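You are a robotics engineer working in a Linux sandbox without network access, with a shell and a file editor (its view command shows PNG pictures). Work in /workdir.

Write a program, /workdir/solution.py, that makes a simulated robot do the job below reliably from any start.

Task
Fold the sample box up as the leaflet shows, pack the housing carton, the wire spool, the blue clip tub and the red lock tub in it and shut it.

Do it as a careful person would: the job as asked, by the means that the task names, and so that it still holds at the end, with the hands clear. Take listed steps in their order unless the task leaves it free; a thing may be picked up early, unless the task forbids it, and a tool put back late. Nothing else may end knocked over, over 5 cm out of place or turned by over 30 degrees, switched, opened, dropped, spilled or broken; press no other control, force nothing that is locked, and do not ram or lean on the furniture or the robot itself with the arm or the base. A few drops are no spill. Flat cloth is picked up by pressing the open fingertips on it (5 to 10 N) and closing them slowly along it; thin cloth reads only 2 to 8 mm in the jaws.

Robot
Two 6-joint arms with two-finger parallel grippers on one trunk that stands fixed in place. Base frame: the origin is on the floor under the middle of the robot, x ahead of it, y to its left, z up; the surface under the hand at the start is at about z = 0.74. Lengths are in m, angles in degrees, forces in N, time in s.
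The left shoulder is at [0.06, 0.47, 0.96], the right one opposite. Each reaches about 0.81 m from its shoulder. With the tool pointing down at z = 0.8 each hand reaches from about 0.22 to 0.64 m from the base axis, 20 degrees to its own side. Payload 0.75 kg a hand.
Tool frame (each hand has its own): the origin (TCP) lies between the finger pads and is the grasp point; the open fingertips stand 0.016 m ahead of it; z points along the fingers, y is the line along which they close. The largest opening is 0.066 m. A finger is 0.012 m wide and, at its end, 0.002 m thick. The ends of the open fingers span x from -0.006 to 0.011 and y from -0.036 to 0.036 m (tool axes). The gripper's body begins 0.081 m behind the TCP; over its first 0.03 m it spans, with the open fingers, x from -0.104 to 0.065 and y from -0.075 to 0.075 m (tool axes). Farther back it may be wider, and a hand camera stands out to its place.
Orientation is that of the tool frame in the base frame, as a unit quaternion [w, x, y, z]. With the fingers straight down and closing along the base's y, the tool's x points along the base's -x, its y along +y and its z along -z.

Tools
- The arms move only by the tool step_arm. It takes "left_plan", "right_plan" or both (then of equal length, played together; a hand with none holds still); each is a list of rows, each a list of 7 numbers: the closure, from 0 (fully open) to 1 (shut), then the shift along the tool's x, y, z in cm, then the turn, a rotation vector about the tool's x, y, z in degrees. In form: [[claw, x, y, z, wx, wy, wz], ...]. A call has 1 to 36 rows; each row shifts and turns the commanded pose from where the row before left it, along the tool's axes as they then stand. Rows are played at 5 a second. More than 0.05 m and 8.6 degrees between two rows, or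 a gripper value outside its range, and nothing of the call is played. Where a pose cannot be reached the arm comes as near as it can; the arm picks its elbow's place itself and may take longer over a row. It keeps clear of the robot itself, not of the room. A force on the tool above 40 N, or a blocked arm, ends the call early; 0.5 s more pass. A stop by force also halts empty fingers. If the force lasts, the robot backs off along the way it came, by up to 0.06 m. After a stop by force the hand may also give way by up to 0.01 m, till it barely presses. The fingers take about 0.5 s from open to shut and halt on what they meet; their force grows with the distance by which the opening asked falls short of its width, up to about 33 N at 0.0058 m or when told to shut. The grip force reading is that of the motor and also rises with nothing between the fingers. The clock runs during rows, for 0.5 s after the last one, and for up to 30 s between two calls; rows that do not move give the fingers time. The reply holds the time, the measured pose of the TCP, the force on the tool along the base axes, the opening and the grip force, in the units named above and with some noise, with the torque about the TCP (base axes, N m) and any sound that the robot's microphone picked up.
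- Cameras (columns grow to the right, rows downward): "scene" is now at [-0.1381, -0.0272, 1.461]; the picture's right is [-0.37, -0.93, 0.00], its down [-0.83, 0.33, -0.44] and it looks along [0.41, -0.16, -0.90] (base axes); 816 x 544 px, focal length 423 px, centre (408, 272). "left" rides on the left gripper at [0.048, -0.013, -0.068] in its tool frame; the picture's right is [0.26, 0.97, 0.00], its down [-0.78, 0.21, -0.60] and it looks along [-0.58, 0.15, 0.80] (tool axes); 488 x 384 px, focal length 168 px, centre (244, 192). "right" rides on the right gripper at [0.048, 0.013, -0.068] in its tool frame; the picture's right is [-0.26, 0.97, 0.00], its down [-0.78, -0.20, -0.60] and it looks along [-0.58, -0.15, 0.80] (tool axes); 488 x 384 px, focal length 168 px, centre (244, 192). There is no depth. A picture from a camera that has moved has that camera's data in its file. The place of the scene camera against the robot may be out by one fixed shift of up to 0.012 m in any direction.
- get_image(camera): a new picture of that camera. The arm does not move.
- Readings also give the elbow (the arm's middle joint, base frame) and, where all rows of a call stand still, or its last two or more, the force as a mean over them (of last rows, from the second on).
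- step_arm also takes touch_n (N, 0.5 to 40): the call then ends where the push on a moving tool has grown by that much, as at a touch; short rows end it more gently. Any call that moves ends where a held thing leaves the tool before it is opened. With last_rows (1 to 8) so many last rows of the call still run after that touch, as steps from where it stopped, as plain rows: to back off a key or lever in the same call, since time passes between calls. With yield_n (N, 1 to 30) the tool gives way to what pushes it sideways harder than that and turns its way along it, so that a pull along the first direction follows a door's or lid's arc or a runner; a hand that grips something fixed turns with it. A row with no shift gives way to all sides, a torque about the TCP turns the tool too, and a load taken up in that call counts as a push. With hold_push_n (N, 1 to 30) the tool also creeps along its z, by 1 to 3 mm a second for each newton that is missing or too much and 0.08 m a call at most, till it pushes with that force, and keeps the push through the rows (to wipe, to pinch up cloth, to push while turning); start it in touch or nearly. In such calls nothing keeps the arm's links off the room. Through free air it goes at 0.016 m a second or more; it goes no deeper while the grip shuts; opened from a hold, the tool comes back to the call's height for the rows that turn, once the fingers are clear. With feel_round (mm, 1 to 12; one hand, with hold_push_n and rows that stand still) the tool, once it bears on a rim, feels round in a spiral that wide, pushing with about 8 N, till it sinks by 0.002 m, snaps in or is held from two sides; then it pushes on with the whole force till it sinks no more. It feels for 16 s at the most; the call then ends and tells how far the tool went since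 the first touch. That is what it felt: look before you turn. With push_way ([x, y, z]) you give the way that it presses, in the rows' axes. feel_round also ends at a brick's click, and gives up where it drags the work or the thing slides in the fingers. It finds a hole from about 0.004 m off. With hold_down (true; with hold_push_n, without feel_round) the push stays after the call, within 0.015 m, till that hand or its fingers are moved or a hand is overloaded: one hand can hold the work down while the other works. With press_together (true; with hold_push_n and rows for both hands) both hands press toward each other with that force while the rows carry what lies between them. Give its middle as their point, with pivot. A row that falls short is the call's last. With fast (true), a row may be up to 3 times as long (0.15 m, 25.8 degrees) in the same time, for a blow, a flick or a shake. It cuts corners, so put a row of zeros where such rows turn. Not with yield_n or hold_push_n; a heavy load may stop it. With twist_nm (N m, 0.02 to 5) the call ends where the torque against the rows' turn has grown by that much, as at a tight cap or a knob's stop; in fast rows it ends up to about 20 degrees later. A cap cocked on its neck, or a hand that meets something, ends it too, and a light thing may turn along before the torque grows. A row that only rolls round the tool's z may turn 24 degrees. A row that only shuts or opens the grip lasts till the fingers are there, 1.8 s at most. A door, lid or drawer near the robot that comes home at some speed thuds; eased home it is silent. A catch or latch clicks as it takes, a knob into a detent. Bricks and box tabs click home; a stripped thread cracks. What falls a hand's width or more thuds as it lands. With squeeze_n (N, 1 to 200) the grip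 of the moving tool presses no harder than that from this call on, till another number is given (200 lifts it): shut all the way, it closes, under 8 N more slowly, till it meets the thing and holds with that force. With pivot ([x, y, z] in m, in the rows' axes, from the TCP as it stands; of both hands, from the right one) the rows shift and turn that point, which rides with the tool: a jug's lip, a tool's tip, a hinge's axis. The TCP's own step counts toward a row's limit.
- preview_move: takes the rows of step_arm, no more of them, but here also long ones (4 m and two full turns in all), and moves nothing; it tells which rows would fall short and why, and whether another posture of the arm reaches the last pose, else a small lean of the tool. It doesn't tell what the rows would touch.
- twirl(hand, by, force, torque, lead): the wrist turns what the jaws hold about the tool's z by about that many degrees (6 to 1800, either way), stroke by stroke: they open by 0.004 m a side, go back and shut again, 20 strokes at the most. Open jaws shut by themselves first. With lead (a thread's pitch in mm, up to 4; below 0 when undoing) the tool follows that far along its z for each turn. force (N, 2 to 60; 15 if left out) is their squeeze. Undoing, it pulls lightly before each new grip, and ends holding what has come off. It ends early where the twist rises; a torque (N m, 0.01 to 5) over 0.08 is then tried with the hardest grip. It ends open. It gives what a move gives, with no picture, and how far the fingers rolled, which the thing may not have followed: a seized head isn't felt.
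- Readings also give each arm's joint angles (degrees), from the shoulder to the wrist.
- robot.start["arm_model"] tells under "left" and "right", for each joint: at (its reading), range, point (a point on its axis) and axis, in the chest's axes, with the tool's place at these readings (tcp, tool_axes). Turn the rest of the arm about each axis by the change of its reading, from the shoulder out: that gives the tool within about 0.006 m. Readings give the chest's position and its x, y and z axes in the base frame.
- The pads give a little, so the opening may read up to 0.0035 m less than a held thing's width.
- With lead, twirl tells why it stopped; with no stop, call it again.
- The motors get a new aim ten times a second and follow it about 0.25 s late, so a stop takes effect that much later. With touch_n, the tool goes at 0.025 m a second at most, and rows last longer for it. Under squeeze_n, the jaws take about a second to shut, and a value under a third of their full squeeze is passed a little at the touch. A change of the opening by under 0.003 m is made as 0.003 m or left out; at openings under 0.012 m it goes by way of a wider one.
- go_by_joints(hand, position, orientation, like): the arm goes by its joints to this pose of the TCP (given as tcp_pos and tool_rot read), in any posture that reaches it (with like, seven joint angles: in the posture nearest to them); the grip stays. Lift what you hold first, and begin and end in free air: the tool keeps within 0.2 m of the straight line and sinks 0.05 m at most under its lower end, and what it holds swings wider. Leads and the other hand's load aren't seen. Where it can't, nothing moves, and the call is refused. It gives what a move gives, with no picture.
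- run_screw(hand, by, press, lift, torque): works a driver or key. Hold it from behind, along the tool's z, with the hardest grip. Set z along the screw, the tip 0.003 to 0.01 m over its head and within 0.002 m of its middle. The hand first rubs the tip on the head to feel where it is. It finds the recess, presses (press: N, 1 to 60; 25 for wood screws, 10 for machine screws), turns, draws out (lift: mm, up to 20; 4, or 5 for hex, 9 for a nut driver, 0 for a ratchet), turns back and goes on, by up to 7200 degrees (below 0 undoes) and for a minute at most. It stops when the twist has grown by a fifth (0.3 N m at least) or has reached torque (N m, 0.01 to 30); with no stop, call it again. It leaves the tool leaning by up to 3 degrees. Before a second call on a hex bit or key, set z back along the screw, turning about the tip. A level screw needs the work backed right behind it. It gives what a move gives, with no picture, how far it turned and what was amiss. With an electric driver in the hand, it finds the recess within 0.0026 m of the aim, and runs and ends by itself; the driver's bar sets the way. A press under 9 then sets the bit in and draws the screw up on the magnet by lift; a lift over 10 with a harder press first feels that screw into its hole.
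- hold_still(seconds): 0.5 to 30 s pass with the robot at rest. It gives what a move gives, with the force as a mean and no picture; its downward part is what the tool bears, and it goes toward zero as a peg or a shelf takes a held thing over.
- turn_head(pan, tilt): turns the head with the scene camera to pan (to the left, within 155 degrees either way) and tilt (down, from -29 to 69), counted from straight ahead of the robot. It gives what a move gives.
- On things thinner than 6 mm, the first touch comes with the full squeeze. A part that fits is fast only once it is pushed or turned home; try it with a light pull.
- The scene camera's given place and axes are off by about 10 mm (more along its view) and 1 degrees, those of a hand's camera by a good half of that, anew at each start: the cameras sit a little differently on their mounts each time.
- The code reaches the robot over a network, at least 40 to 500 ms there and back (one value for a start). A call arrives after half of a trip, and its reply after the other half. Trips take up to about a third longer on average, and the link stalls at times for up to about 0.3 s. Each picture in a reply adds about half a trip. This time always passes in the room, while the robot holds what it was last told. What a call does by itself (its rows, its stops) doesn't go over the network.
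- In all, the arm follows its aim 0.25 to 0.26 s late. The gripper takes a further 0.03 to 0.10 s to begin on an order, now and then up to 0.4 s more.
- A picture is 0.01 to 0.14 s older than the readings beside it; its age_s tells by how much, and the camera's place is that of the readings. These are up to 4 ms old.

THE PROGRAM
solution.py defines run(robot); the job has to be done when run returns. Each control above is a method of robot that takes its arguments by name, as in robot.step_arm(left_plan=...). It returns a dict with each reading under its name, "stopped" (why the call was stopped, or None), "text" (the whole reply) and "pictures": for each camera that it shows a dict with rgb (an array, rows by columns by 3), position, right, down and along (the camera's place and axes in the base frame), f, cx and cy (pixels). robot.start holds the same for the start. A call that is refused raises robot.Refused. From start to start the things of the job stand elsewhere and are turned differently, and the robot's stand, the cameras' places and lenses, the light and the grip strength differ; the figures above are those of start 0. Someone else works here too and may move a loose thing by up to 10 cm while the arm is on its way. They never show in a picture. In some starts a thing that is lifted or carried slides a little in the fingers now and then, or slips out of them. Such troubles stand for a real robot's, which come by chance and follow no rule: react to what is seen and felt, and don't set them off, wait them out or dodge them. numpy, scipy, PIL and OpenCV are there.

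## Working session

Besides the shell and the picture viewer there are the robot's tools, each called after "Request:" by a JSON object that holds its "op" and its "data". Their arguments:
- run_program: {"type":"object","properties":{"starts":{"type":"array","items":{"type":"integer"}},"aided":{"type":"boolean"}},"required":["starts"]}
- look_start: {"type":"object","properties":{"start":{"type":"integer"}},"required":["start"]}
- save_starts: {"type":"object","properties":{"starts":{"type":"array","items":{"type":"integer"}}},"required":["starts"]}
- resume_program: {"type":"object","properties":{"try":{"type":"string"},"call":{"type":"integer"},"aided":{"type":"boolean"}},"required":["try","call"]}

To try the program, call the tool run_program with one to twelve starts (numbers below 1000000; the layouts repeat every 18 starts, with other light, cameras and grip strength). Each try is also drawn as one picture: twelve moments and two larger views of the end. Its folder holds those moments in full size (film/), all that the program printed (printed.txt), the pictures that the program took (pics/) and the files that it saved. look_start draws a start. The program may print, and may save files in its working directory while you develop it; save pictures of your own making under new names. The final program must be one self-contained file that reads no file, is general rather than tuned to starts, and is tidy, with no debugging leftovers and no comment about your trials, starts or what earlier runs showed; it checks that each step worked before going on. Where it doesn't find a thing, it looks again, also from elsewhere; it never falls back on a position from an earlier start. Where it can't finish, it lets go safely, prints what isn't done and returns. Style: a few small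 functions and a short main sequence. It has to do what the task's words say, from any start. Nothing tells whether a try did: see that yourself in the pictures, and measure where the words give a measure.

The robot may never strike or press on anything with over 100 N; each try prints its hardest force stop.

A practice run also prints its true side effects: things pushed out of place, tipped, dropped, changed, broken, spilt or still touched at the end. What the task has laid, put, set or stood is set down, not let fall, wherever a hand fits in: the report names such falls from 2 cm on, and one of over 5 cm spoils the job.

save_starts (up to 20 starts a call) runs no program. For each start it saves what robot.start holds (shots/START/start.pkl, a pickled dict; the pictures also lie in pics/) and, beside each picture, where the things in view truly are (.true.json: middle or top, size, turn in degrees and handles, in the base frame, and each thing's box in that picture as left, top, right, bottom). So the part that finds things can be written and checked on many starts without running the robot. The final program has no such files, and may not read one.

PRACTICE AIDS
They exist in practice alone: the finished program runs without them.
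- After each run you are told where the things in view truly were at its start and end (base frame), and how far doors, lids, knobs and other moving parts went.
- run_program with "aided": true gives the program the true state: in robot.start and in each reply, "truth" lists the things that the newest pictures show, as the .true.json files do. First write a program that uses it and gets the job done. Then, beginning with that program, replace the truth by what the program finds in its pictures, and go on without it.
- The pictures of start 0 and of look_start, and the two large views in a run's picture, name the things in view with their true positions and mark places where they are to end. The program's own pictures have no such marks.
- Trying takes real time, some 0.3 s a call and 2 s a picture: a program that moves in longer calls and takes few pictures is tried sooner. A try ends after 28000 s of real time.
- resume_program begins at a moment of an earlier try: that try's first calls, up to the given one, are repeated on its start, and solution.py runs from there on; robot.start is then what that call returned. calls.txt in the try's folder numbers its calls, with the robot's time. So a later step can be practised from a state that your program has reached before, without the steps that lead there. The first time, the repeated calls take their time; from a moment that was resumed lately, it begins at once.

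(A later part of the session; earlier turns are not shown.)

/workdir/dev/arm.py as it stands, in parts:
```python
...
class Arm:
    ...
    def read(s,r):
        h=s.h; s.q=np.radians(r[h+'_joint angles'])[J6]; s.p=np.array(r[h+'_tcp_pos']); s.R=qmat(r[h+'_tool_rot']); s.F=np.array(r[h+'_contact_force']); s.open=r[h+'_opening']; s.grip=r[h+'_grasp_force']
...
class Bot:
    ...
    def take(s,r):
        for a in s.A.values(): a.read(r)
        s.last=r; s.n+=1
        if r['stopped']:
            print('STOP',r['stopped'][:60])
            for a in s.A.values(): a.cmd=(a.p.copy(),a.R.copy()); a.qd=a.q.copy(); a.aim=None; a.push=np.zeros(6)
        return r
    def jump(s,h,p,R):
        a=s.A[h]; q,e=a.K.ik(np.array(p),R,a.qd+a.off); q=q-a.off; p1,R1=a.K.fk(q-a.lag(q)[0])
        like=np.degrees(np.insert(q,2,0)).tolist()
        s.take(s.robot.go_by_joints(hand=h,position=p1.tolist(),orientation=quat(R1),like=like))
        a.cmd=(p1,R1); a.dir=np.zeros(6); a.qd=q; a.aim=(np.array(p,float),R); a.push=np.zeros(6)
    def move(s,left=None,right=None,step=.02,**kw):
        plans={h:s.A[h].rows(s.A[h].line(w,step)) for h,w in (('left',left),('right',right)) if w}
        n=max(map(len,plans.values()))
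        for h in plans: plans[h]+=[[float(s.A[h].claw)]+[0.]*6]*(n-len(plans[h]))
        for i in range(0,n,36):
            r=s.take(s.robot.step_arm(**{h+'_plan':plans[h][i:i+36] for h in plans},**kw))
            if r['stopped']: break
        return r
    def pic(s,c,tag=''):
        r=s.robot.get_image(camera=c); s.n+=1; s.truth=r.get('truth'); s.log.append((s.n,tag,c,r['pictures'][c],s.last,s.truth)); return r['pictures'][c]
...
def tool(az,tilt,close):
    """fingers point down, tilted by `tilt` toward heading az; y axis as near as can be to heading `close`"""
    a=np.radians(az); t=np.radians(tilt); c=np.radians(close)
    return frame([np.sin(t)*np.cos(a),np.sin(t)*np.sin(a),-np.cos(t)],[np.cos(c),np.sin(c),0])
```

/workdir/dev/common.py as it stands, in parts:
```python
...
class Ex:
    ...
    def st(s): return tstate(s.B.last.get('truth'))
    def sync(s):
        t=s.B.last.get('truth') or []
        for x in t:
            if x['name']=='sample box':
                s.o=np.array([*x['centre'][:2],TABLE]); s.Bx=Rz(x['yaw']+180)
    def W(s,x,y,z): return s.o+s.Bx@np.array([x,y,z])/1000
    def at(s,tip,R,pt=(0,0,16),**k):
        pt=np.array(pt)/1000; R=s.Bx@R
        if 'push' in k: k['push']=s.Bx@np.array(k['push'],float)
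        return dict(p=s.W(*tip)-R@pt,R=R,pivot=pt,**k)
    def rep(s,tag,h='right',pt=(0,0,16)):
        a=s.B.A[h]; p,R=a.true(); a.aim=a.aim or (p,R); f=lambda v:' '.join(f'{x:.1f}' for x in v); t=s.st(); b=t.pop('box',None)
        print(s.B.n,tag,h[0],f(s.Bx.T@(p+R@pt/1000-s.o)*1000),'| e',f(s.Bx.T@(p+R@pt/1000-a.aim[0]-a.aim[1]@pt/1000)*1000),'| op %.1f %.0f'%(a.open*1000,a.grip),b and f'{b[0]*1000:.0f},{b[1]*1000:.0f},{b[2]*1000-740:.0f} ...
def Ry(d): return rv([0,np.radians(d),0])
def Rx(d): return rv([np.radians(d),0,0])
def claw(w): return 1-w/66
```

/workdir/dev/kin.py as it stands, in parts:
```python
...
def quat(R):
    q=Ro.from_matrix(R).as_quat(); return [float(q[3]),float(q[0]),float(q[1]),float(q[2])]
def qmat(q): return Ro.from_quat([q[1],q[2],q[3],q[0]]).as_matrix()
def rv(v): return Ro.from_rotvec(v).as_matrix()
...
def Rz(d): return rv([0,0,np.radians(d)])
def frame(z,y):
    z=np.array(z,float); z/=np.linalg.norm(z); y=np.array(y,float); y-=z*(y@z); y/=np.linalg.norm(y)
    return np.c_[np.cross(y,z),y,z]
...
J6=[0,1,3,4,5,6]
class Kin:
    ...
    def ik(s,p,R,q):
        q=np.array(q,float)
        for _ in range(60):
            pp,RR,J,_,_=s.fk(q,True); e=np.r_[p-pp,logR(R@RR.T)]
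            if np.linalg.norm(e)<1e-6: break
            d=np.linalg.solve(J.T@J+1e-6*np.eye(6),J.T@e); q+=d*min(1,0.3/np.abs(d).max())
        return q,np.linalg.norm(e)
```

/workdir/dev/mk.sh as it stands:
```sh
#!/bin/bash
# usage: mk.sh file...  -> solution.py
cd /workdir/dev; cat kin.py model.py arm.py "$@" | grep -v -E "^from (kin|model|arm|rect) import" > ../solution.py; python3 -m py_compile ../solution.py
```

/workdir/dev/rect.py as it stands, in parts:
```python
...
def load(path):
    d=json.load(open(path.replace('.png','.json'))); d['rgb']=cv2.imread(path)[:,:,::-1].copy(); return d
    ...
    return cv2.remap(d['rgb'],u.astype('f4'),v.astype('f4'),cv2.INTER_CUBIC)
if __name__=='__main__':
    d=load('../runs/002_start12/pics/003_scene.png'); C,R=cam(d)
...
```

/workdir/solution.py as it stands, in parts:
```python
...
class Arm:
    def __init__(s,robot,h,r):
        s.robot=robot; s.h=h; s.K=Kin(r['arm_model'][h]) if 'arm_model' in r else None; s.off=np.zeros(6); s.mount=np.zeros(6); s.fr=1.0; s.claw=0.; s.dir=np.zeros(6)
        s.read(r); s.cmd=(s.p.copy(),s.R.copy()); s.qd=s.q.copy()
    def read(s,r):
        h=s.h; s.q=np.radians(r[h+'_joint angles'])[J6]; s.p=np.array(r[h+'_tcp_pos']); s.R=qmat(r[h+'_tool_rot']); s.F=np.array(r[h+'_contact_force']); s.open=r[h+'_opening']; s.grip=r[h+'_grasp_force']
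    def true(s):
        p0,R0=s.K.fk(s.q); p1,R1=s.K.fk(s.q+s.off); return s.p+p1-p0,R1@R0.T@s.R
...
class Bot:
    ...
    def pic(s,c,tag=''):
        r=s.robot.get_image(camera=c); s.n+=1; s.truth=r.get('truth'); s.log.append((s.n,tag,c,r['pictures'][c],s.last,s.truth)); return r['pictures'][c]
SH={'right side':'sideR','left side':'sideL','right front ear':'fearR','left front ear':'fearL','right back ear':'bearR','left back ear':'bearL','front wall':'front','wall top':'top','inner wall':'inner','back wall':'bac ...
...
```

```bash
cd /workdir; cat $(ls -d runs/* | tail -1)/out.txt
```

```text
3 down r -72.5 -21.0 2.1 | e -2.0 -1.0 -0.9 | op 65.5 0 405,-88,1,13,0 {} F [ 9  7 18]  
4 squeeze r -72.5 -21.3 2.2 | e -2.0 -1.3 -0.8 | op 60.9 8 403,-89,1,13,0 {} F [ 4  1 17]  
5 ('roll', 0) r -75.2 -21.5 2.3 | e -2.4 -1.5 -0.7 | op 60.5 7 403,-89,1,13,0 {sideR:3.7} F [-6 -3 15]  
6 ('roll', 3) r -75.0 -21.5 2.3 | e -1.8 -1.5 -0.7 | op 60.5 6 403,-89,1,13,0 {sideR:7.6} F [-7 -4 17]  
7 ('roll', 6) r -75.1 -21.6 2.4 | e -1.9 -1.6 -0.6 | op 60.2 6 403,-89,1,13,0 {sideR:11.1} F [-9 -5 18]  
8 ('roll', 10) r -73.8 -21.9 2.2 | e -0.3 -1.9 -0.8 | op 55.6 0 402,-89,1,13,0 {} F [-6 -2 15]  
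11 down r -72.5 -21.8 2.3 | e -2.0 -1.8 -0.7 | op 65.5 0 405,-87,1,13,0 {} F [ 9  6 24]  
12 squeeze r -72.2 -22.4 2.3 | e -1.7 -2.4 -0.7 | op 59.5 12 403,-88,1,13,0 {sideR:0.7} F [ 6  2 24]  
13 ('roll', 0) r -76.0 -22.8 2.2 | e -1.8 -2.8 -0.8 | op 58.4 13 403,-88,1,13,0 {sideR:4.6} F [-5 -4 20]  
14 ('roll', 3) r -76.6 -22.9 2.2 | e -1.3 -2.9 -0.8 | op 58.4 12 403,-88,1,13,0 {sideR:7.6} F [-5 -5 21]  
15 ('roll', 6) r -76.7 -23.1 2.2 | e -1.4 -3.1 -0.8 | op 58.1 12 403,-88,1,13,0 {sideR:10.9} F [-7 -3 21]  
16 ('roll', 10) r -76.6 -23.0 2.4 | e -1.0 -3.0 -0.6 | op 57.7 10 403,-88,1,13,0 {sideR:15.6} F [-9 -5 22]  
17 ('roll', 15) r -76.5 -23.0 2.3 | e -0.5 -3.0 -0.7 | op 57.4 12 403,-88,1,13,0 {sideR:21.3} F [-14  -5  24]  
18 ('roll', 20) r -76.1 -23.6 2.3 | e 0.2 -3.6 -0.7 | op 56.7 13 403,-88,1,13,0 {sideR:27.0} F [-16  -5  27]  
19 ('roll', 25) r -76.0 -23.8 2.2 | e 1.0 -3.8 -0.8 | op 56.0 11 403,-88,1,13,0 {sideR:32.5} F [-19  -5  29]  
21 open r -73.1 -23.0 2.5 | e 0.0 -0.0 0.0 | op 59.8 0 404,-87,1,14,0 {sideR:10.7} F [ 5  3 -2] STOP 
22 level r -74.5 -23.4 2.9 | e -2.5 -3.4 -0.1 | op 65.8 0 404,-87,1,14,0 {sideR:10.7} F [11  8 -5]  
23 ('close', 50) r -79.2 -22.7 2.6 | e -3.2 -2.7 -0.4 | op 50.0 0 408,-86,1,14,0 {sideR:10.9} F [-11  -8   4]  
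24 ('close', 40) r -81.3 -22.5 3.7 | e -2.8 -2.5 0.7 | op 40.6 3 415,-84,1,14,0 {sideR:12.4} F [-12  -7   6]  
25 ('close', 30) r -82.6 -20.7 5.3 | e -1.6 -0.7 2.3 | op 33.3 9 421,-83,1,13,0 {sideR:14.5} F [-12  -6   9]  
26 ('close', 20) r -84.2 -19.6 7.3 | e -1.2 0.4 4.3 | op 26.6 22 427,-82,1,12,0 {sideR:16.9,front:0.6} F [-14  -8  14]  
27 ('close', 10) r -83.2 -18.7 9.9 | e -0.2 1.3 6.9 | op 21.3 33 435,-78,1,13,0 {sideR:19.9,front:0.9} F [-14  -7  16]  
28 ('close', 0) r -84.0 -18.0 10.0 | e -1.0 2.0 7.0 | op 21.0 33 439,-77,1,13,0 {sideR:19.9,front:1.0} F [-14  -8  15]  
29 let go r -83.4 -19.0 31.9 | e 3.1 1.0 6.9 | op 65.8 0 443,-77,1,13,0 {sideR:12.4,front:0.9} F [10  9 -5]  
30 wait r -83.9 -19.2 32.3 | e 2.6 0.8 7.3 | op 65.8 0 443,-77,1,13,0 {sideR:12.4,front:0.9} F [ 8  6 -5]  
```

```bash
cd /workdir/dev; cat > e9.py <<'E'
def run(robot):
    E=Ex(robot); B=E.B; at=E.at; rep=E.rep
    R0=tool(90,0,0); Y=-20
    B.jump('right',E.W(-100,Y,100),E.Bx@R0)
    inn=np.array((3,33,16.))
    B.move(right=[at((-70.5,Y,15),Ry(-2.6)@R0,pt=inn,push=[0,0,0],claw=0)])
    B.move(right=[at((-70.5,Y,3),Ry(-2.6)@R0,pt=inn),at((-70.5,Y,3),Ry(-2.6)@R0,pt=inn,push=[0,0,-18],on=[0,.026,.016],n=3)],step=.005); rep('down',pt=inn)
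    B.move(right=[dict(claw=1),dict(n=3)],squeeze_n=14); rep('squeeze',pt=inn)
    for a,N in ((10,16),(20,14),(30,11),(40,8)):
        w=E.R.open*1000; tip=np.array((3,w/2,16))
        B.move(right=[at((-133.7+w,Y,3),Ry(a)@R0,pt=tip,push=[0,0,-N],n=4)],step=.002); rep(('roll',a),pt=tip)
    B.move(right=[at((-133.7+w,Y,3),Ry(20)@R0,pt=tip,push=[0,0,-5])]); rep('back',pt=tip)
    B.move(right=[dict(claw=0,push=[0,0,0]),dict(n=3)],squeeze_n=200); rep('open',pt=inn)
    B.move(right=[at((-76,Y,35),Ry(0)@R0,pt=inn)]); rep('up',pt=inn)
    E.sync(); th=E.st().get('sideR',0)
    def P(t,r): return (-86.5-r*np.cos(np.radians(t)),Y,1.5+r*np.sin(np.radians(t)))
    lam=25; R2=Ry(-lam)@R0; w=30; out=(3,-w/2,16)
    e=np.array(P(th,47.2)); h=(e[2]-2)/np.cos(np.radians(lam)); tip=e+h*np.array([np.sin(np.radians(lam)),0,-np.cos(np.radians(lam))])+[-3,0,0]
    B.move(right=[at(tip+[-20,0,25],R2,pt=out,claw=claw(w)),at(tip,R2,pt=out)],step=.008); rep('around',pt=out)
    B.move(right=[at(P(90-lam,47.2-h),R2,pt=(3,0,16),claw=1,n=8),dict(n=3)]); rep('pinch')
    B.pic('right')
    r=47.2-h
    for t in (80,100):
        B.move(right=[at(P(t,r),Ry(t-90)@R0,pt=(3,0,16),push=[0,0,-3])]); rep(('fold',t))
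    B.move(right=[at(P(82,r),Ry(-8)@R0,pt=(3,0,16),push=[0,0,0]),dict(claw=.7),dict(n=3)]); rep('rest')
    for t,wait in ((115,0),(115,20),(135,0)):
        E.sync(); th=E.st().get('sideR',0); r=12
        B.move(right=[at(P(th,r),Ry(th-90)@R0,pt=(3,0,16)),dict(claw=1),dict(n=2)]); rep('grip')
        B.move(right=[at(P(a,r),Ry(a-90)@R0,pt=(3,0,16),push=[0,0,-3]) for a in np.arange(th+5,t,5).tolist()+[t]]); rep(('fold',t))
        if wait: B.move(right=[dict(n=5*wait)]); rep('held')
        B.move(right=[at(P(t-20,r),Ry(t-110)@R0,pt=(3,0,16),push=[0,0,0]),dict(claw=.55),dict(n=3)]); rep('rest')
    B.move(right=[dict(n=72)]); rep('wait')
    B.pic('right')
E
./mk.sh common.py e9.py
```

```text
(no output)
```

Request:
{"op": "run_program", "data": {"starts": [17], "aided": true}}

```text
start 17: the program crashed; ended at 23 s after 11 calls; force stops 0; side effects: none; picture: runs/014_start17/film.png
truly, at the start (base frame, m): sample box middle [0.405, -0.088, 0.741], turned -167.0 degrees; housing carton middle [0.526, 0.156, 0.751], turned 96.0 degrees; sample box inside top [0.406, -0.09, 0.743], turned -167.0 degrees; wire spool middle [0.642, 0.203, 0.751], turned 96.0 degrees; blue clip tub middle [0.338, 0.178, 0.751], turned 103.0 degrees; red lock tub middle [0.302, 0.339, 0.751], turned -3.0 degrees; sample box right side middle [0.298, -0.113, 0.741], turned to 0.0 degrees (shut 90.0, open 0.0); sample box front wall middle [0.381, 0.014, 0.741], turned to -0.0 degrees (shut 90.0, open 0.0); sample box right front ear middle [0.274, -0.009, 0.741], turned to -0.0 degrees (shut 90.0, open 0.0); sample box wall top middle [0.375, 0.041, 0.741], turned to -0.0 degrees (shut 90.0, open 0.0); sample box inner wall middle [0.369, 0.066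, 0.741], turned to 0.0 degrees (shut 90.0, open 0.0); sample box back wall middle [0.43, -0.19, 0.741], turned to -0.0 degrees (shut 90.0, open 0.0); sample box right back ear middle [0.323, -0.215, 0.741], turned to 0.0 degrees (shut 90.0, open 0.0); sample box left side middle [0.513, -0.063, 0.741], turned to 0.0 degrees (shut 90.0, open 0.0); sample box left front ear middle [0.488, 0.042, 0.741], turned to -0.0 degrees (shut 90.0, open 0.0); black lead plug middle [0.467, 0.406, 0.746], turned -90.0 degrees
truly, at the end (base frame, m): sample box middle [0.422, -0.083, 0.741], turned -167.0 degrees; housing carton middle [0.526, 0.156, 0.751], turned 96.0 degrees; sample box inside top [0.422, -0.085, 0.743], turned -167.0 degrees; wire spool middle [0.642, 0.203, 0.751], turned 96.0 degrees; blue clip tub middle [0.338, 0.178, 0.751], turned 103.0 degrees; red lock tub middle [0.302, 0.339, 0.751], turned -3.0 degrees; sample box right side middle [0.315, -0.109, 0.746], turned to 12.1 degrees (shut 90.0, open 0.0); sample box right back ear middle [0.34, -0.21, 0.746], turned to 0.1 degrees (shut 90.0, open 0.0); sample box right front ear middle [0.29, -0.004, 0.746], turned to -0.0 degrees (shut 90.0, open 0.0); sample box back wall middle [0.446, -0.185, 0.742], turned to 0.0 degrees (shut 90.0, open 0.0); sample box front wall middle [0.397, 0.019, 0.742], turned to 0.3 degrees (shut 90.0, open 0.0); sample box right lid wing middle [0.373, -0.309, 0.742], turned to 0.4 degrees (shut 90.0, open 0.0); sample box wall top middle [0.391, 0.045, 0.742], turned to -0.0 degrees (shut 90.0, open 0.0); sample box lid middle [0.47, -0.283, 0.742], turned to -0.0 degrees (shut 90.0, open 0.0); sample box inner wall middle [0.385, 0.071, 0.742], turned to -0.0 degrees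 (shut 90.0, open 0.0); sample box left side middle [0.529, -0.057, 0.742], turned to 0.1 degrees (shut 90.0, open 0.0)
truly, parts that move: sample box right side turns from 90 (shut) to 0 (open) degrees: 0 at the start, 0 to 40.6 on the way, 12.1 at the end; sample box front wall turns from 90 (shut) to 0 (open) degrees: -0 at the start, -0 to 0.3 on the way, 0.3 at the end; sample box right front ear turns from 90 (shut) to 0 (open) degrees: -0 at the start, -0 to -0 on the way, -0 at the end; sample box wall top turns from 90 (shut) to 0 (open) degrees: -0 at the start, -0 to -0 on the way, -0 at the end; sample box inner wall turns from 90 (shut) to 0 (open) degrees: 0 at the start, 0 to 0 on the way, -0 at the end; sample box back wall turns from 90 (shut) to 0 (open) degrees: -0 at the start, -0 to 0.7 on the way, 0 at the end; sample box right back ear turns from 90 (shut) to 0 (open) degrees: 0 at the start, 0 to 0.2 on the way, 0.1 at the end; sample box left side turns from 90 (shut) to 0 (open) degrees: 0 at the start, 0 to 0.1 on the way, 0.1 at the end
Traceback (most recent call last):
  File "solution.py", line 279, in run
    B.move(right=[at(tip+[-20,0,25],R2,pt=out,claw=claw(w)),at(tip,R2,pt=out)],step=.008); rep('around',pt=out)
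    ~~~~~~^^^^^^^^^^^^^^^^^^^^^^^^^^^^^^^^^^^^^^^^^^^^^^^^^^^^^^^^^^^^^^^^^^^^^^^^^^^^^^^
  File "solution.py", line 218, in move
    plans={h:s.A[h].rows(s.A[h].line(w,step)) for h,w in (('left',left),('right',right)) if w}
             ~~~~~~~~~~~^^^^^^^^^^^^^^^^^^^^^
  File "solution.py", line 183, in rows
    if e>1e-3 or (q<s.K.rng[:,0]).any() or (q>s.K.rng[:,1]).any(): raise RuntimeError(f'{s.h} unreachable {p} {np.degrees(q).round()}')
                                                                   ^^^^^^^^^^^^^^^^^^^^^^^^^^^^^^^^^^^^^^^^^^^^^^^^^^^^^^^^^^^^^^^^^^^^
RuntimeError: right unreachable [ 0.3 -0.1  0.8] [ 64.  22. 123. -43.  27. 182.]
```

```bash
cd /workdir; cat $(ls -d runs/* | tail -1)/out.txt
```

```text
3 down r -72.8 -21.1 2.1 | e -2.3 -1.1 -0.9 | op 66.1 0 405,-88,1,13,0 {} F [ 9  7 19]  
4 squeeze r -72.5 -21.6 2.2 | e -2.0 -1.6 -0.8 | op 60.2 13 403,-89,1,13,0 {} F [ 9  5 18]  
5 ('roll', 10) r -75.8 -22.4 2.1 | e -2.3 -2.4 -0.9 | op 57.7 12 403,-89,1,13,0 {sideR:15.7} F [-10  -3  18]  
6 ('roll', 20) r -77.4 -22.3 2.0 | e -1.4 -2.3 -1.0 | op 54.6 10 403,-89,1,13,0 {sideR:27.1} F [-14  -5  20]  
7 ('roll', 30) r -82.3 -22.3 1.1 | e -3.2 -2.3 -1.9 | op 46.5 9 404,-89,1,14,0 {sideR:34.5} F [-19  -6  20]  
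8 ('roll', 40) r -84.2 -23.1 2.5 | e 3.0 -3.1 -0.5 | op 43.4 13 408,-88,1,14,0 {sideR:40.6} F [-14  -5  16]  
9 back r -87.2 -23.2 0.5 | e 0.0 -3.2 -2.5 | op 18.5 0 401,-89,1,14,0 {sideR:12.7} F [ 9  6 -2]  
10 open r -78.4 -19.1 3.1 | e -0.4 0.9 3.5 | op 65.5 0 422,-82,5,13,2 {sideR:5.0,back:0.7} F [0 1 2]  
11 up r -77.2 -21.2 32.7 | e -1.2 -1.2 -2.3 | op 66.1 0 422,-83,1,13,0 {sideR:12.1} F [10  9 -5]  
```

```bash
cd /workdir/dev; cat >> common.py <<'E'
sin=lambda d:np.sin(np.radians(d)); cos=lambda d:np.cos(np.radians(d))
class Hinge:
    """local frame: x outward across the hinge, z up; lean>0 tips the hand inward"""
    def __init__(s,E,h,name,o,az,r,tilt=0,flip=1):
        s.E,s.h,s.name,s.o,s.H,s.r,s.flip,s.tilt=E,h,name,np.array([*o,0.]),Rz(az),r,flip,tilt
        s.R0=Rx(tilt)@frame([0,0,-1],[flip,0,0]); s.cx=3.4+5.2*np.clip(-s.R0[2,0]*10,-1,1); s.a=E.B.A[h]
    def at(s,x,z,lean,y=0,N=None,on=None,side=0,**k):
        if N is not None: k['push']=s.H@[side,0,-N]
        if on is not None: k['on']=np.array([s.cx,on*s.flip,16])/1000
        return s.E.at(s.o+s.H@[x,0,z],s.H@Ry(-lean)@s.R0,pt=(s.cx,y*s.flip,16),**k)
    def go(s,*way,**k): return s.E.B.move(**{s.h:list(way)},**k)
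    def rep(s,tag,y=0): s.E.rep(tag,s.h,np.array((s.cx,y*s.flip,16)))
    def th(s): return s.E.st().get(s.name,0)
    def w(s): return s.a.open*1000
    def hover(s,x,z,lean=0):
        w=s.at(x,z,lean); s.E.B.jump(s.h,w['p'],w['R'])
    def flipup(s,to,N=17,F=13):
        s.E.sync(); th=s.th(); x=s.r*cos(th)+3-66 if th<5 else max(s.r*cos(th)+4-66,-10); w=66 if th<5 else s.r*cos(th)+6-x
        s.go(s.at(x,15+s.r*sin(th),-2.6,-w/2,N=0,claw=claw(w)),s.at(x,3,-2.6,-w/2,step=.007),s.at(x,3,-2.6,-w/2,N=N,on=-w/2+7,n=2))
        s.go(dict(claw=1),dict(n=2),squeeze_n=F); s.rep('squeeze',-s.w()/2)
        x=s.r*cos(th)-s.w()
        for a in np.linspace(0,to,4)[1:]:
            s.go(s.at(min(x,-1),3,a,-s.w()/2,N=N,n=3)); s.rep(('roll',int(a)),-s.w()/2)
            p,R=s.a.true(); x=(s.H.T@(s.E.Bx.T@(p+R@[0,-s.w()/2000*s.flip,.016]-s.E.o)*1000-s.o))[0]+2
        w=s.w(); x=min(x,-1); w2=min(66,w+18)
        s.go(s.at(x,6,to,-w2/2,N=0,claw=claw(w2),n=4),s.at(x,10,to,-w2/2,n=2),s.at(x,s.r*.8,0,-w2/2),squeeze_n=200); s.rep('free')
    def P(s,t,r,**k): return s.at(r*cos(t),1.5+r*sin(t),t-90,**k)
    def pinch(s,lam):
        s.E.sync(); th=s.th(); al=90-lam-th
        h=min((s.r*sin(th)-1)/cos(lam),(s.r-8)*cos(al)); w=h/cos(al)*sin(al)+12
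        x,z=s.r*cos(th)+4-h*sin(lam),1.5+s.r*sin(th)-h*cos(lam)
        s.go(s.at(x+30*sin(lam),z+30*cos(lam),-lam,w/2,claw=claw(w)),s.at(x,z,-lam,w/2,step=.007)); s.rep('around',w/2)
        s.d=s.r-h-2
        s.go(s.P(90-lam,s.d,claw=1,n=8),dict(n=2)); s.rep('pinch')
    def over(s,t,wait=0,N=3):
        s.go(*[s.P(a,s.d,N=N) for a in np.arange(s.th()+5,t,5).tolist()+[t]]); s.rep(('fold',t))
        if wait: s.go(dict(n=5*wait)); s.rep('held')
        s.go(s.P(t-20,s.d+1,N=0),dict(claw=.55),dict(n=3)); s.rep('rest')
    def regrip(s):
        s.E.sync(); s.d=12; s.go(s.P(s.th(),s.d),dict(claw=1),dict(n=2))
E
cat > e9.py <<'E'
def run(robot):
    E=Ex(robot); B=E.B
    H=Hinge(E,'right','sideR',(-86.5,-20),180,47.2,flip=1)
    H.hover(10,100)
    H.flipup(35); H.flipup(30); H.pinch(20); B.pic('right'); H.over(95)
    for t,wait in ((115,0),(115,20),(140,0)):
        H.regrip(); H.over(t,wait)
    H.go(dict(n=72)); H.rep('wait')
    B.pic('right')
E
./mk.sh common.py e9.py
cat > fake.py <<'E'
import sys,pickle,json,numpy as np,runpy,os
sys.path.insert(0,'/workdir/dev')
from kin import *
class Fake:
    class Refused(Exception): pass
    def __init__(s,n):
        s.start=pickle.load(open(f'/workdir/shots/{n}/start.pkl','rb')); d=json.load(open(f'/workdir/shots/{n}/pics/000_scene.true.json')); s.start['truth']=d if isinstance(d,list) else d['things']
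        s.r=dict(s.start); s.K={h:Kin(s.start['arm_model'][h]) for h in ('left','right')}; s.t=0; s.Q={h:[] for h in s.K}
    def put(s,h,p,R,like=None):
        q,e=s.K[h].ik(p,R,np.radians(like or s.r[h+'_joint angles'])[J6]); s.Q[h].append(np.degrees(q))
        s.r.update({h+'_tcp_pos':list(p),h+'_tool_rot':quat(R),h+'_joint angles':list(np.degrees(np.insert(q,2,0)))})
    def go_by_joints(s,hand,position,orientation,like=None): s.put(hand,np.array(position),qmat(orientation),like); s.t+=2; return dict(s.r)
    def step_arm(s,left_plan=None,right_plan=None,**k):
        for h,pl in (('left',left_plan),('right',right_plan)):
            for row in pl or []:
                assert np.linalg.norm(row[1:4])<=5 and np.linalg.norm(row[4:])<=8.6 and 0<=row[0]<=1,row
                R=qmat(s.r[h+'_tool_rot']); s.put(h,s.r[h+'_tcp_pos']+R@row[1:4]/100,R@rv(np.radians(row[4:]))); s.r[h+'_opening']=.066*(1-row[0]) if row[0]<1 else .045
        s.t+=len(left_plan or right_plan)*.2+.8; return dict(s.r)
    def get_image(s,camera): return dict(pictures={camera:s.start['pictures'][camera]},truth=s.r['truth'])
    def turn_head(s,**k): return dict(s.r)
if __name__=='__main__':
    os.chdir('/tmp'); F=Fake(int(sys.argv[1]) if len(sys.argv)>1 else 17); runpy.run_path('/workdir/solution.py')['run'](F)
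    print('ok',round(F.t),'s')
    for h,Q in F.Q.items():
        if Q: print(h,np.min(Q,0).round(),np.max(Q,0).round())
E
python3 fake.py
```

```text
Traceback (most recent call last):
  File "/workdir/dev/fake.py", line 22, in <module>
    os.chdir('/tmp'); F=Fake(int(sys.argv[1]) if len(sys.argv)>1 else 17); runpy.run_path('/workdir/solution.py')['run'](F)
                                                                           ~~~~~~~~~~~~~~~~~~~~~~~~~~~~~~~~~~~~~~~~~~~~~^^^
  File "/workdir/solution.py", line 307, in run
    H.regrip(); H.over(t,wait)
                ~~~~~~^^^^^^^^
  File "/workdir/solution.py", line 296, in over
    s.go(*[s.P(a,s.d,N=N) for a in np.arange(s.th()+5,t,5).tolist()+[t]]); s.rep(('fold',t))
    ~~~~^^^^^^^^^^^^^^^^^^^^^^^^^^^^^^^^^^^^^^^^^^^^^^^^^^^^^^^^^^^^^^^^^
  File "/workdir/solution.py", line 271, in go
    def go(s,*way,**k): return s.E.B.move(**{s.h:list(way)},**k)
                               ~~~~~~~~~~^^^^^^^^^^^^^^^^^^^^^^^
  File "/workdir/solution.py", line 218, in move
    plans={h:s.A[h].rows(s.A[h].line(w,step)) for h,w in (('left',left),('right',right)) if w}
             ~~~~~~~~~~~^^^^^^^^^^^^^^^^^^^^^
  File "/workdir/solution.py", line 183, in rows
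    if e>1e-3 or (q<s.K.rng[:,0]).any() or (q>s.K.rng[:,1]).any(): raise RuntimeError(f'{s.h} unreachable {p} {np.degrees(q).round()}')
                                                                   ^^^^^^^^^^^^^^^^^^^^^^^^^^^^^^^^^^^^^^^^^^^^^^^^^^^^^^^^^^^^^^^^^^^^
RuntimeError: right unreachable [ 0.3 -0.1  0.8] [ 41.  70.  42.  27. 112. -63.]
```

```bash
cd /workdir/dev; sed -i 's/np.arange(s.th()+5,t,5)/np.arange(max(s.th(),60)+5,t,5)/; s/s.go(s.P(s.th(),s.d),dict(claw=1)/s.go(s.P(max(s.th(),60),s.d),dict(claw=1)/' common.py; ./mk.sh common.py e9.py; python3 fake.py 2>&1 | tail -3
```

```text
    if e>1e-3 or (q<s.K.rng[:,0]).any() or (q>s.K.rng[:,1]).any(): raise RuntimeError(f'{s.h} unreachable {p} {np.degrees(q).round()}')
                                                                   ^^^^^^^^^^^^^^^^^^^^^^^^^^^^^^^^^^^^^^^^^^^^^^^^^^^^^^^^^^^^^^^^^^^^
RuntimeError: right unreachable [ 0.3 -0.1  0.8] [ 41.  70.  42.  27. 112. -63.]
```

```bash
cd /workdir/dev; sed -i 's/(140,0)/(128,0)/' e9.py; ./mk.sh common.py e9.py; python3 fake.py 2>&1 | tail -3; python3 -c "
import pickle; d=pickle.load(open('../shots/17/start.pkl','rb')); print(d['arm_model']['right']['range'])"
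```

```text
ok 97 s
right [ 42.  19.  60. -61.  24. -65.] [ 66.  58. 123.  22.  94.  18.]
[[-175.0, 175.0], [-104.0, 70.0], [0.0, 0.0], [2.0, 178.0], [-175.0, 175.0], [-105.0, 126.0], [-175.0, 175.0]]
```

Request:
{"op": "run_program", "data": {"starts": [17], "aided": true}}

```text
start 17: the program ran to its end; ended at 109 s after 33 calls; force stops 1, the hardest at 40 N; side effects: none; picture: runs/015_start17/film.png
truly, at the start (base frame, m): sample box middle [0.405, -0.088, 0.741], turned -167.0 degrees; housing carton middle [0.526, 0.156, 0.751], turned 96.0 degrees; sample box inside top [0.406, -0.09, 0.743], turned -167.0 degrees; wire spool middle [0.642, 0.203, 0.751], turned 96.0 degrees; blue clip tub middle [0.338, 0.178, 0.751], turned 103.0 degrees; red lock tub middle [0.302, 0.339, 0.751], turned -3.0 degrees; sample box right side middle [0.298, -0.113, 0.741], turned to 0.0 degrees (shut 90.0, open 0.0); sample box front wall middle [0.381, 0.014, 0.741], turned to -0.0 degrees (shut 90.0, open 0.0); sample box right front ear middle [0.274, -0.009, 0.741], turned to -0.0 degrees (shut 90.0, open 0.0); sample box wall top middle [0.375, 0.041, 0.741], turned to -0.0 degrees (shut 90.0, open 0.0); sample box inner wall middle [0.369, 0.066, 0.741], turned to 0.0 degrees (shut 90.0, open 0.0); sample box back wall middle [0.43, -0.19, 0.741], turned to -0.0 degrees (shut 90.0, open 0.0); sample box right back ear middle [0.323, -0.215, 0.741], turned to 0.0 degrees (shut 90.0, open 0.0); sample box left side middle [0.513, -0.063, 0.741], turned to 0.0 degrees (shut 90.0, open 0.0); sample box left front ear middle [0.488, 0.042, 0.741], turned to -0.0 degrees (shut 90.0, open 0.0); black lead plug middle [0.467, 0.406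, 0.746], turned -90.0 degrees
truly, at the end (base frame, m): sample box middle [0.432, -0.083, 0.741], turned -168.0 degrees; housing carton middle [0.526, 0.156, 0.751], turned 96.0 degrees; sample box inside top [0.432, -0.085, 0.743], turned -168.0 degrees; wire spool middle [0.642, 0.203, 0.751], turned 96.0 degrees; blue clip tub middle [0.338, 0.178, 0.751], turned 103.0 degrees; red lock tub middle [0.302, 0.339, 0.751], turned -3.0 degrees; sample box right side middle [0.325, -0.107, 0.748], turned to 15.6 degrees (shut 90.0, open 0.0); sample box right back ear middle [0.347, -0.209, 0.748], turned to 0.2 degrees (shut 90.0, open 0.0); sample box back wall middle [0.454, -0.186, 0.741], turned to 0.0 degrees (shut 90.0, open 0.0); sample box right front ear middle [0.302, -0.002, 0.748], turned to -0.0 degrees (shut 90.0, open 0.0); sample box front wall middle [0.409, 0.02, 0.742], turned to 0.3 degrees (shut 90.0, open 0.0); sample box wall top middle [0.403, 0.046, 0.742], turned to -0.0 degrees (shut 90.0, open 0.0); sample box left side middle [0.539, -0.06, 0.742], turned to 0.2 degrees (shut 90.0, open 0.0); sample box inner wall middle [0.398, 0.072, 0.742], turned to -0.0 degrees (shut 90.0, open 0.0); sample box right lid wing middle [0.378, -0.308, 0.742], turned to 0.1 degrees (shut 90.0, open 0.0); sample box left back ear middle [0.561, -0.162, 0.742], turned to 0.2 degrees (shut 90.0, open 0.0)
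truly, parts that move: sample box right side turns from 90 (shut) to 0 (open) degrees: 0 at the start, 0 to 46.8 on the way, 15.6 at the end; sample box front wall turns from 90 (shut) to 0 (open) degrees: -0 at the start, -0 to 0.3 on the way, 0.3 at the end; sample box right front ear turns from 90 (shut) to 0 (open) degrees: -0 at the start, -0 to -0 on the way, -0 at the end; sample box wall top turns from 90 (shut) to 0 (open) degrees: -0 at the start, -0 to -0 on the way, -0 at the end; sample box inner wall turns from 90 (shut) to 0 (open) degrees: 0 at the start, 0 to 0 on the way, -0 at the end; sample box back wall turns from 90 (shut) to 0 (open) degrees: -0 at the start, -0 to 0.5 on the way, 0 at the end; sample box right back ear turns from 90 (shut) to 0 (open) degrees: 0 at the start, 0 to 0.2 on the way, 0.2 at the end; sample box left side turns from 90 (shut) to 0 (open) degrees: 0 at the start, 0 to 0.2 on the way, 0.2 at the end
STOP stopped in row 2 (right hand): the force on the tool passed
```

```bash
cd /workdir; cat $(ls -d runs/* | tail -1)/out.txt
```

```text
3 squeeze r -75.4 -21.0 2.2 | e -1.9 -1.0 -0.7 | op 60.5 12 403,-89,1,13,0 {} F [ 9  6 20]  
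4 ('roll', 11) r -75.1 -21.4 2.3 | e -1.4 -1.4 -0.8 | op 59.5 11 403,-89,1,13,0 {sideR:18.2} F [-11  -5  20]  
5 ('roll', 23) r -80.6 -21.6 2.6 | e -0.7 -1.6 -1.6 | op 53.2 9 403,-89,1,13,0 {sideR:30.1} F [-15  -2  21]  
6 ('roll', 35) r -83.9 -21.9 2.6 | e 0.7 -1.9 -1.8 | op 48.6 11 403,-89,1,14,0 {sideR:39.8} F [-21  -5  27]  
7 free r -104.6 -22.7 16.8 | e -0.0 0.0 -0.0 | op 48.6 0 409,-88,1,14,0 {sideR:24.7} F [ 0  1 10] STOP 
9 squeeze r -87.5 -22.6 2.3 | e -3.2 -2.6 -0.4 | op 43.4 12 409,-88,1,13,0 {sideR:16.2} F [ 7  5 15]  
10 ('roll', 10) r -88.0 -22.9 2.6 | e -1.9 -2.9 -0.5 | op 42.3 11 409,-88,1,13,0 {sideR:28.6} F [-13  -7  12]  
11 ('roll', 20) r -84.4 -23.0 2.7 | e 1.2 -3.0 -0.3 | op 42.0 10 411,-85,1,15,0 {sideR:37.6} F [-16  -8  15]  
12 ('roll', 30) r -81.2 -23.3 2.9 | e 4.4 -3.3 -0.2 | op 41.6 12 414,-83,1,15,0 {sideR:46.8} F [-18  -6  19]  
13 free r -110.0 -17.5 44.2 | e 3.2 2.5 6.5 | op 59.5 0 419,-82,1,15,0 {sideR:20.6} F [11  8 -5]  
14 around r -124.4 -16.2 10.3 | e 4.6 3.8 7.8 | op 31.8 0 426,-83,4,13,2 {sideR:9.9,back:0.5} F [-7 -7  7]  
15 pinch r -92.9 -18.0 36.4 | e 3.4 2.0 8.1 | op 0.0 26 432,-83,1,12,0 {sideR:15.6} F [-2 -1 -8]  
17 ('fold', 95) r -81.5 -19.8 35.2 | e 2.5 0.2 5.2 | op 0.0 26 432,-83,1,12,0 {sideR:15.6} F [-12  -8   2]  
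18 rest r -91.2 -16.5 37.7 | e 2.9 3.5 7.6 | op 30.1 0 432,-83,1,12,0 {sideR:15.6} F [10  8 -5]  
20 ('fold', 115) r -77.7 -20.1 15.6 | e 3.7 -0.1 3.3 | op 0.0 26 432,-83,1,12,0 {sideR:15.6} F [-16  -9   3]  
21 rest r -82.5 -16.8 21.3 | e 2.8 3.2 6.9 | op 30.1 0 432,-83,1,12,0 {sideR:15.6} F [11  8 -5]  
23 ('fold', 115) r -77.1 -20.9 16.8 | e 4.4 -0.9 4.4 | op 0.0 26 432,-83,1,12,0 {sideR:15.6} F [-16  -8   3]  
26 held r -76.3 -21.1 15.6 | e 5.1 -1.1 3.2 | op 0.0 26 432,-83,1,12,0 {sideR:15.6} F [-3 -2  2]  
27 rest r -82.4 -17.4 22.1 | e 2.9 2.6 7.7 | op 30.1 0 432,-83,1,12,0 {sideR:15.6} F [13  9 -5]  
29 ('fold', 128) r -74.0 -20.5 13.3 | e 5.1 -0.5 2.3 | op 0.0 26 432,-83,1,12,0 {sideR:15.6} F [-21 -11   5]  
30 rest r -79.9 -18.2 19.5 | e 2.6 1.8 5.7 | op 30.1 0 432,-83,1,12,0 {sideR:15.6} F [15 10 -6]  
32 wait r -80.3 -18.0 21.7 | e 2.2 2.0 7.9 | op 30.1 0 432,-83,1,12,0 {sideR:15.6} F [ 7  4 -4]  
```

```bash
cd /workdir/dev; python3 - <<'E'
s=open('arm.py').read()
s=s.replace("""            if r['stopped']: break
        return r
""","""            if r['stopped']:
                for h in plans:
                    p,R=s.A[h].true(); s.robot.step_arm(**{h+'_plan':[[1-s.A[h].open/.07,0,0,-.7,0,0,0]]*5}); s.A[h].claw=1-s.A[h].open/.07; s.jump(h,p+[0,0,.05],R)
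                break
        return r
""")
open('arm.py','w').write(s)
E
cat > e9.py <<'E'
def run(robot):
    E=Ex(robot); B=E.B
    H=Hinge(E,'right','sideR',(-86.5,-30),180,47.2,tilt=-22,flip=1)
    H.hover(10,100)
    H.flipup(33,N=16); H.flipup(35,N=14); H.pinch(20); B.pic('right'); H.over(90)
    for t,wait in ((115,0),(115,20),(135,0)):
        H.regrip(); H.over(t,wait)
    H.go(dict(n=72)); H.rep('wait')
    B.pic('right')
E
sed -i 's/s.go(s.P(t-20,s.d+1,N=0)/s.go(s.P(t-35,s.d+1,N=0)/; s/dict(claw=.55),dict(n=3)); s.rep(.rest.)/dict(claw=.3),dict(n=3)); s.rep("rest")/; s/max(s.th(),60)/max(s.th(),52)/g' common.py
./mk.sh common.py e9.py; python3 fake.py 2>&1 | tail -3; python3 - <<'E'
import sys; sys.path.insert(0,'/workdir/dev')
from kin import *
print(Rz(180)@rv([np.radians(-22),0,0])@frame([0,0,-1],[1,0,0]))
E
```

```text
    if e>1e-3 or (q<s.K.rng[:,0]).any() or (q>s.K.rng[:,1]).any(): raise RuntimeError(f'{s.h} unreachable {p} {np.degrees(q).round()}')
                                                                   ^^^^^^^^^^^^^^^^^^^^^^^^^^^^^^^^^^^^^^^^^^^^^^^^^^^^^^^^^^^^^^^^^^^^
RuntimeError: right unreachable [ 0.3 -0.1  0.8] [  54.   18.  136.  130.    4. -178.]
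[[-1.13547274e-16 -1.00000000e+00  4.58760766e-17]
 [-9.27183855e-01  1.22464680e-16  3.74606593e-01]
 [-3.74606593e-01  0.00000000e+00 -9.27183855e-01]]
```

```bash
cd /workdir/dev; cat > e9.py <<'E'
def run(robot):
    E=Ex(robot); B=E.B
    H=Hinge(E,'right','sideR',(-86.5,-30),180,47.2,tilt=-22,flip=1)
    H.hover(10,100)
    H.flipup(33,N=16); H.flipup(35,N=14)
    H=Hinge(E,'right','sideR',(-86.5,-30),180,47.2,tilt=-8,flip=1)
    H.pinch(20); B.pic('right'); H.over(90)
    for t,wait in ((115,0),(115,20),(133,0)):
        H.regrip(); H.over(t,wait)
    H.go(dict(n=72)); H.rep('wait')
    B.pic('right')
E
./mk.sh common.py e9.py; python3 fake.py 2>&1 | tail -2
```

```text
ok 101 s
right [  36.   15.   61. -107.   12.  -98.] [ 65.  59. 132.  46.  95.  63.]
```

Request:
{"op": "run_program", "data": {"starts": [17], "aided": true}}

```text
start 17: the program ran to its end; ended at 120 s after 37 calls; force stops 2, the hardest at 40 N; side effects: none; picture: runs/016_start17/film.png
truly, at the start (base frame, m): sample box middle [0.405, -0.088, 0.741], turned -167.0 degrees; housing carton middle [0.526, 0.156, 0.751], turned 96.0 degrees; sample box inside top [0.406, -0.09, 0.743], turned -167.0 degrees; wire spool middle [0.642, 0.203, 0.751], turned 96.0 degrees; blue clip tub middle [0.338, 0.178, 0.751], turned 103.0 degrees; red lock tub middle [0.302, 0.339, 0.751], turned -3.0 degrees; sample box right side middle [0.298, -0.113, 0.741], turned to 0.0 degrees (shut 90.0, open 0.0); sample box front wall middle [0.381, 0.014, 0.741], turned to -0.0 degrees (shut 90.0, open 0.0); sample box right front ear middle [0.274, -0.009, 0.741], turned to -0.0 degrees (shut 90.0, open 0.0); sample box wall top middle [0.375, 0.041, 0.741], turned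 to -0.0 degrees (shut 90.0, open 0.0); sample box inner wall middle [0.369, 0.066, 0.741], turned to 0.0 degrees (shut 90.0, open 0.0); sample box back wall middle [0.43, -0.19, 0.741], turned to -0.0 degrees (shut 90.0, open 0.0); sample box right back ear middle [0.323, -0.215, 0.741], turned to 0.0 degrees (shut 90.0, open 0.0); sample box left side middle [0.513, -0.063, 0.741], turned to 0.0 degrees (shut 90.0, open 0.0); sample box left front ear middle [0.488, 0.042, 0.741], turned to -0.0 degrees (shut 90.0, open 0.0); black lead plug middle [0.467, 0.406, 0.746], turned -90.0 degrees
truly, at the end (base frame, m): sample box middle [0.386, -0.112, 0.742], turned -164.0 degrees; housing carton middle [0.526, 0.156, 0.751], turned 96.0 degrees; sample box inside top [0.387, -0.113, 0.743], turned -164.0 degrees; wire spool middle [0.642, 0.203, 0.751], turned 96.0 degrees; blue clip tub middle [0.338, 0.178, 0.751], turned 103.0 degrees; red lock tub middle [0.302, 0.339, 0.751], turned -3.0 degrees; sample box right side middle [0.281, -0.143, 0.742], turned to 0.4 degrees (shut 90.0, open 0.0); sample box right back ear middle [0.31, -0.243, 0.742], turned to 0.4 degrees (shut 90.0, open 0.0); sample box right front ear middle [0.251, -0.04, 0.742], turned to 0.5 degrees (shut 90.0, open 0.0); sample box back wall middle [0.416, -0.213, 0.742], turned to -0.0 degrees (shut 90.0, open 0.0); sample box front wall middle [0.357, -0.011, 0.742], turned to 0.6 degrees (shut 90.0, open 0.0); sample box right lid wing middle [0.349, -0.34, 0.742], turned to 0.0 degrees (shut 90.0, open 0.0); sample box wall top middle [0.349, 0.015, 0.742], turned to -0.0 degrees (shut 90.0, open 0.0); sample box lid middle [0.444, -0.309, 0.741], turned to 0.0 degrees (shut 90.0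, open 0.0); sample box inner wall middle [0.342, 0.041, 0.742], turned to -0.0 degrees (shut 90.0, open 0.0); sample box left side middle [0.492, -0.081, 0.742], turned to 0.3 degrees (shut 90.0, open 0.0)
truly, parts that move: sample box right side turns from 90 (shut) to 0 (open) degrees: 0 at the start, 0 to 0.4 on the way, 0.4 at the end; sample box front wall turns from 90 (shut) to 0 (open) degrees: -0 at the start, -0 to 0.7 on the way, 0.6 at the end; sample box right front ear turns from 90 (shut) to 0 (open) degrees: -0 at the start, -0 to 0.5 on the way, 0.5 at the end; sample box wall top turns from 90 (shut) to 0 (open) degrees: -0 at the start, -0 to -0 on the way, -0 at the end; sample box inner wall turns from 90 (shut) to 0 (open) degrees: 0 at the start, 0 to 0 on the way, -0 at the end; sample box back wall turns from 90 (shut) to 0 (open) degrees: -0 at the start, -0 to 0.2 on the way, -0 at the end; sample box right back ear turns from 90 (shut) to 0 (open) degrees: 0 at the start, 0 to 0.4 on the way, 0.4 at the end; sample box left side turns from 90 (shut) to 0 (open) degrees: 0 at the start, 0 to 0.3 on the way, 0.3 at the end
STOP stopped in row 3 (right hand): the force on the tool passed 
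STOP stopped in row 3 (right hand): the force on the tool passed
```

```bash
cd /workdir; cat $(ls -d runs/* | tail -1)/out.txt
```

```text
3 squeeze r -78.9 -28.6 2.2 | e -3.7 1.4 -0.6 | op 57.0 12 402,-89,1,13,0 {} F [-3  1 21]  
4 ('roll', 11) r -84.1 -34.5 2.1 | e -0.0 -4.5 -2.3 | op 42.0 0 400,-93,1,14,0 {} F [-7  1 17]  
5 ('roll', 22) r -96.1 -42.2 2.5 | e 4.2 -12.2 -6.5 | op 10.1 0 390,-101,1,15,0 {} F [-4  0 20]  
7 ('roll', 33) r -94.7 -45.0 42.9 | e -0.4 -1.8 -9.6 | op 0.0 0 392,-102,2,15,0 {front:0.5} F [13  5 -7]  
8 free r -95.6 -29.4 36.8 | e -1.1 0.6 -1.0 | op 18.2 0 392,-102,2,15,0 {front:0.5} F [11  5 -6]  
10 squeeze r -76.6 -29.2 2.2 | e -2.1 0.8 -0.6 | op 58.4 11 390,-103,1,15,0 {} F [ 1  3 17]  
11 ('roll', 11) r -85.4 -35.8 2.1 | e 0.5 -5.8 -3.1 | op 36.7 0 386,-108,1,16,0 {} F [-1  2 14]  
12 ('roll', 23) r -95.9 -40.8 2.5 | e 4.6 -10.8 -6.9 | op 4.2 0 378,-115,1,16,0 {} F [-3  1 14]  
14 ('roll', 35) r -89.4 -42.1 43.7 | e -0.5 -1.9 -9.0 | op 8.0 0 386,-112,2,16,0 {fearR:0.5,front:0.6} F [13  4 -7]  
15 free r -98.9 -30.8 36.9 | e -0.4 -0.8 -0.9 | op 25.5 0 386,-112,2,16,0 {fearR:0.5,front:0.6} F [11  5 -6]  
16 around r -143.2 -29.4 34.2 | e -5.2 0.6 31.7 | op 9.1 0 386,-112,2,16,0 {fearR:0.5,front:0.6} F [8 6 2]  ["right hand out of reach, approached as far as the arm canrow 6 (row 6: the arm would meet the robot's body; short by 0.01 m and 0.0 degrees)"]
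17 pinch r -113.7 -30.2 78.3 | e -11.4 -0.2 33.3 | op 0.0 26 386,-112,2,16,0 {fearR:0.5,front:0.6} F [-3 -1 -9]  
19 ('fold', 90) r -100.6 -32.4 76.9 | e -14.1 -2.4 29.1 | op 0.0 25 386,-112,2,16,0 {fearR:0.5,front:0.6} F [-11  -6   0]  
20 rest r -125.5 -31.7 73.3 | e -11.9 -1.7 33.1 | op 45.8 0 386,-112,2,16,0 {fearR:0.5,front:0.6} F [1 2 4]  
22 ('fold', 115) r -116.0 -35.8 61.4 | e -34.6 -5.8 49.0 | op 0.0 26 386,-112,2,16,0 {fearR:0.5,front:0.6} F [-12  -6   2]  
23 rest r -121.1 -32.8 69.3 | e -32.3 -2.8 55.0 | op 46.2 0 386,-112,2,16,0 {fearR:0.5,front:0.6} F [ 9  7 -4]  
25 ('fold', 115) r -116.6 -34.7 61.9 | e -35.2 -4.7 49.5 | op 0.0 25 386,-112,2,16,0 {fearR:0.5,front:0.6} F [-12  -6   2]  
28 held r -114.6 -34.3 61.4 | e -33.1 -4.3 49.0 | op 0.0 26 386,-112,2,16,0 {fearR:0.5,front:0.6} F [-3 -1  2]  
29 rest r -120.6 -32.1 68.9 | e -31.9 -2.1 54.6 | op 46.2 0 386,-112,2,16,0 {fearR:0.5,front:0.6} F [ 9  7 -4]  
31 ('fold', 133) r -112.2 -34.4 58.1 | e -33.8 -4.4 47.9 | op 0.0 25 386,-112,2,16,0 {fearR:0.5,front:0.6} F [-15  -6   3]  
32 rest r -117.5 -31.9 67.0 | e -32.9 -1.9 52.6 | op 46.2 0 386,-112,2,16,0 {fearR:0.5,front:0.6} F [11  6 -4]  
34 wait r -118.0 -32.0 68.3 | e -33.4 -2.0 53.9 | op 46.2 0 386,-112,2,16,0 {fearR:0.5,front:0.6} F [ 5  2 -4]  
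```

```bash
cd /workdir/dev; cat > e9.py <<'E'
def run(robot):
    E=Ex(robot); B=E.B
    H=Hinge(E,'right','sideR',(-86.5,-45),180,47.2,flip=1)
    H.hover(10,100)
    H.flipup(30,N=16)
    if H.th()<5: return
    H.flipup(30,N=13); H.flipup(30,N=12)
    if H.th()<22: return
    H.pinch(20); B.pic('right')
    if H.th()<40: return
    H.over(90)
    for t,wait in ((115,0),(115,20),(133,0)):
        H.regrip(); H.over(t,wait)
    H.go(dict(n=72)); H.rep('wait')
    B.pic('right')
E
python3 - <<'E'
s=open('common.py').read()
s=s.replace("s.go(s.at(x,6,to,-w2/2,N=0,claw=claw(w2),n=4),","s.go(s.at(x,3,to,-w/2,N=5,n=2),s.at(x,6,to,-w2/2,N=0,claw=claw(w2),n=4),")
open('common.py','w').write(s)
E
./mk.sh common.py e9.py; python3 fake.py 2>&1 | tail -2
```

```text
ok 14 s
right [ 42.  19.  81.   1.  37. -67.] [ 51.  47. 111.  19.  79. -50.]
```

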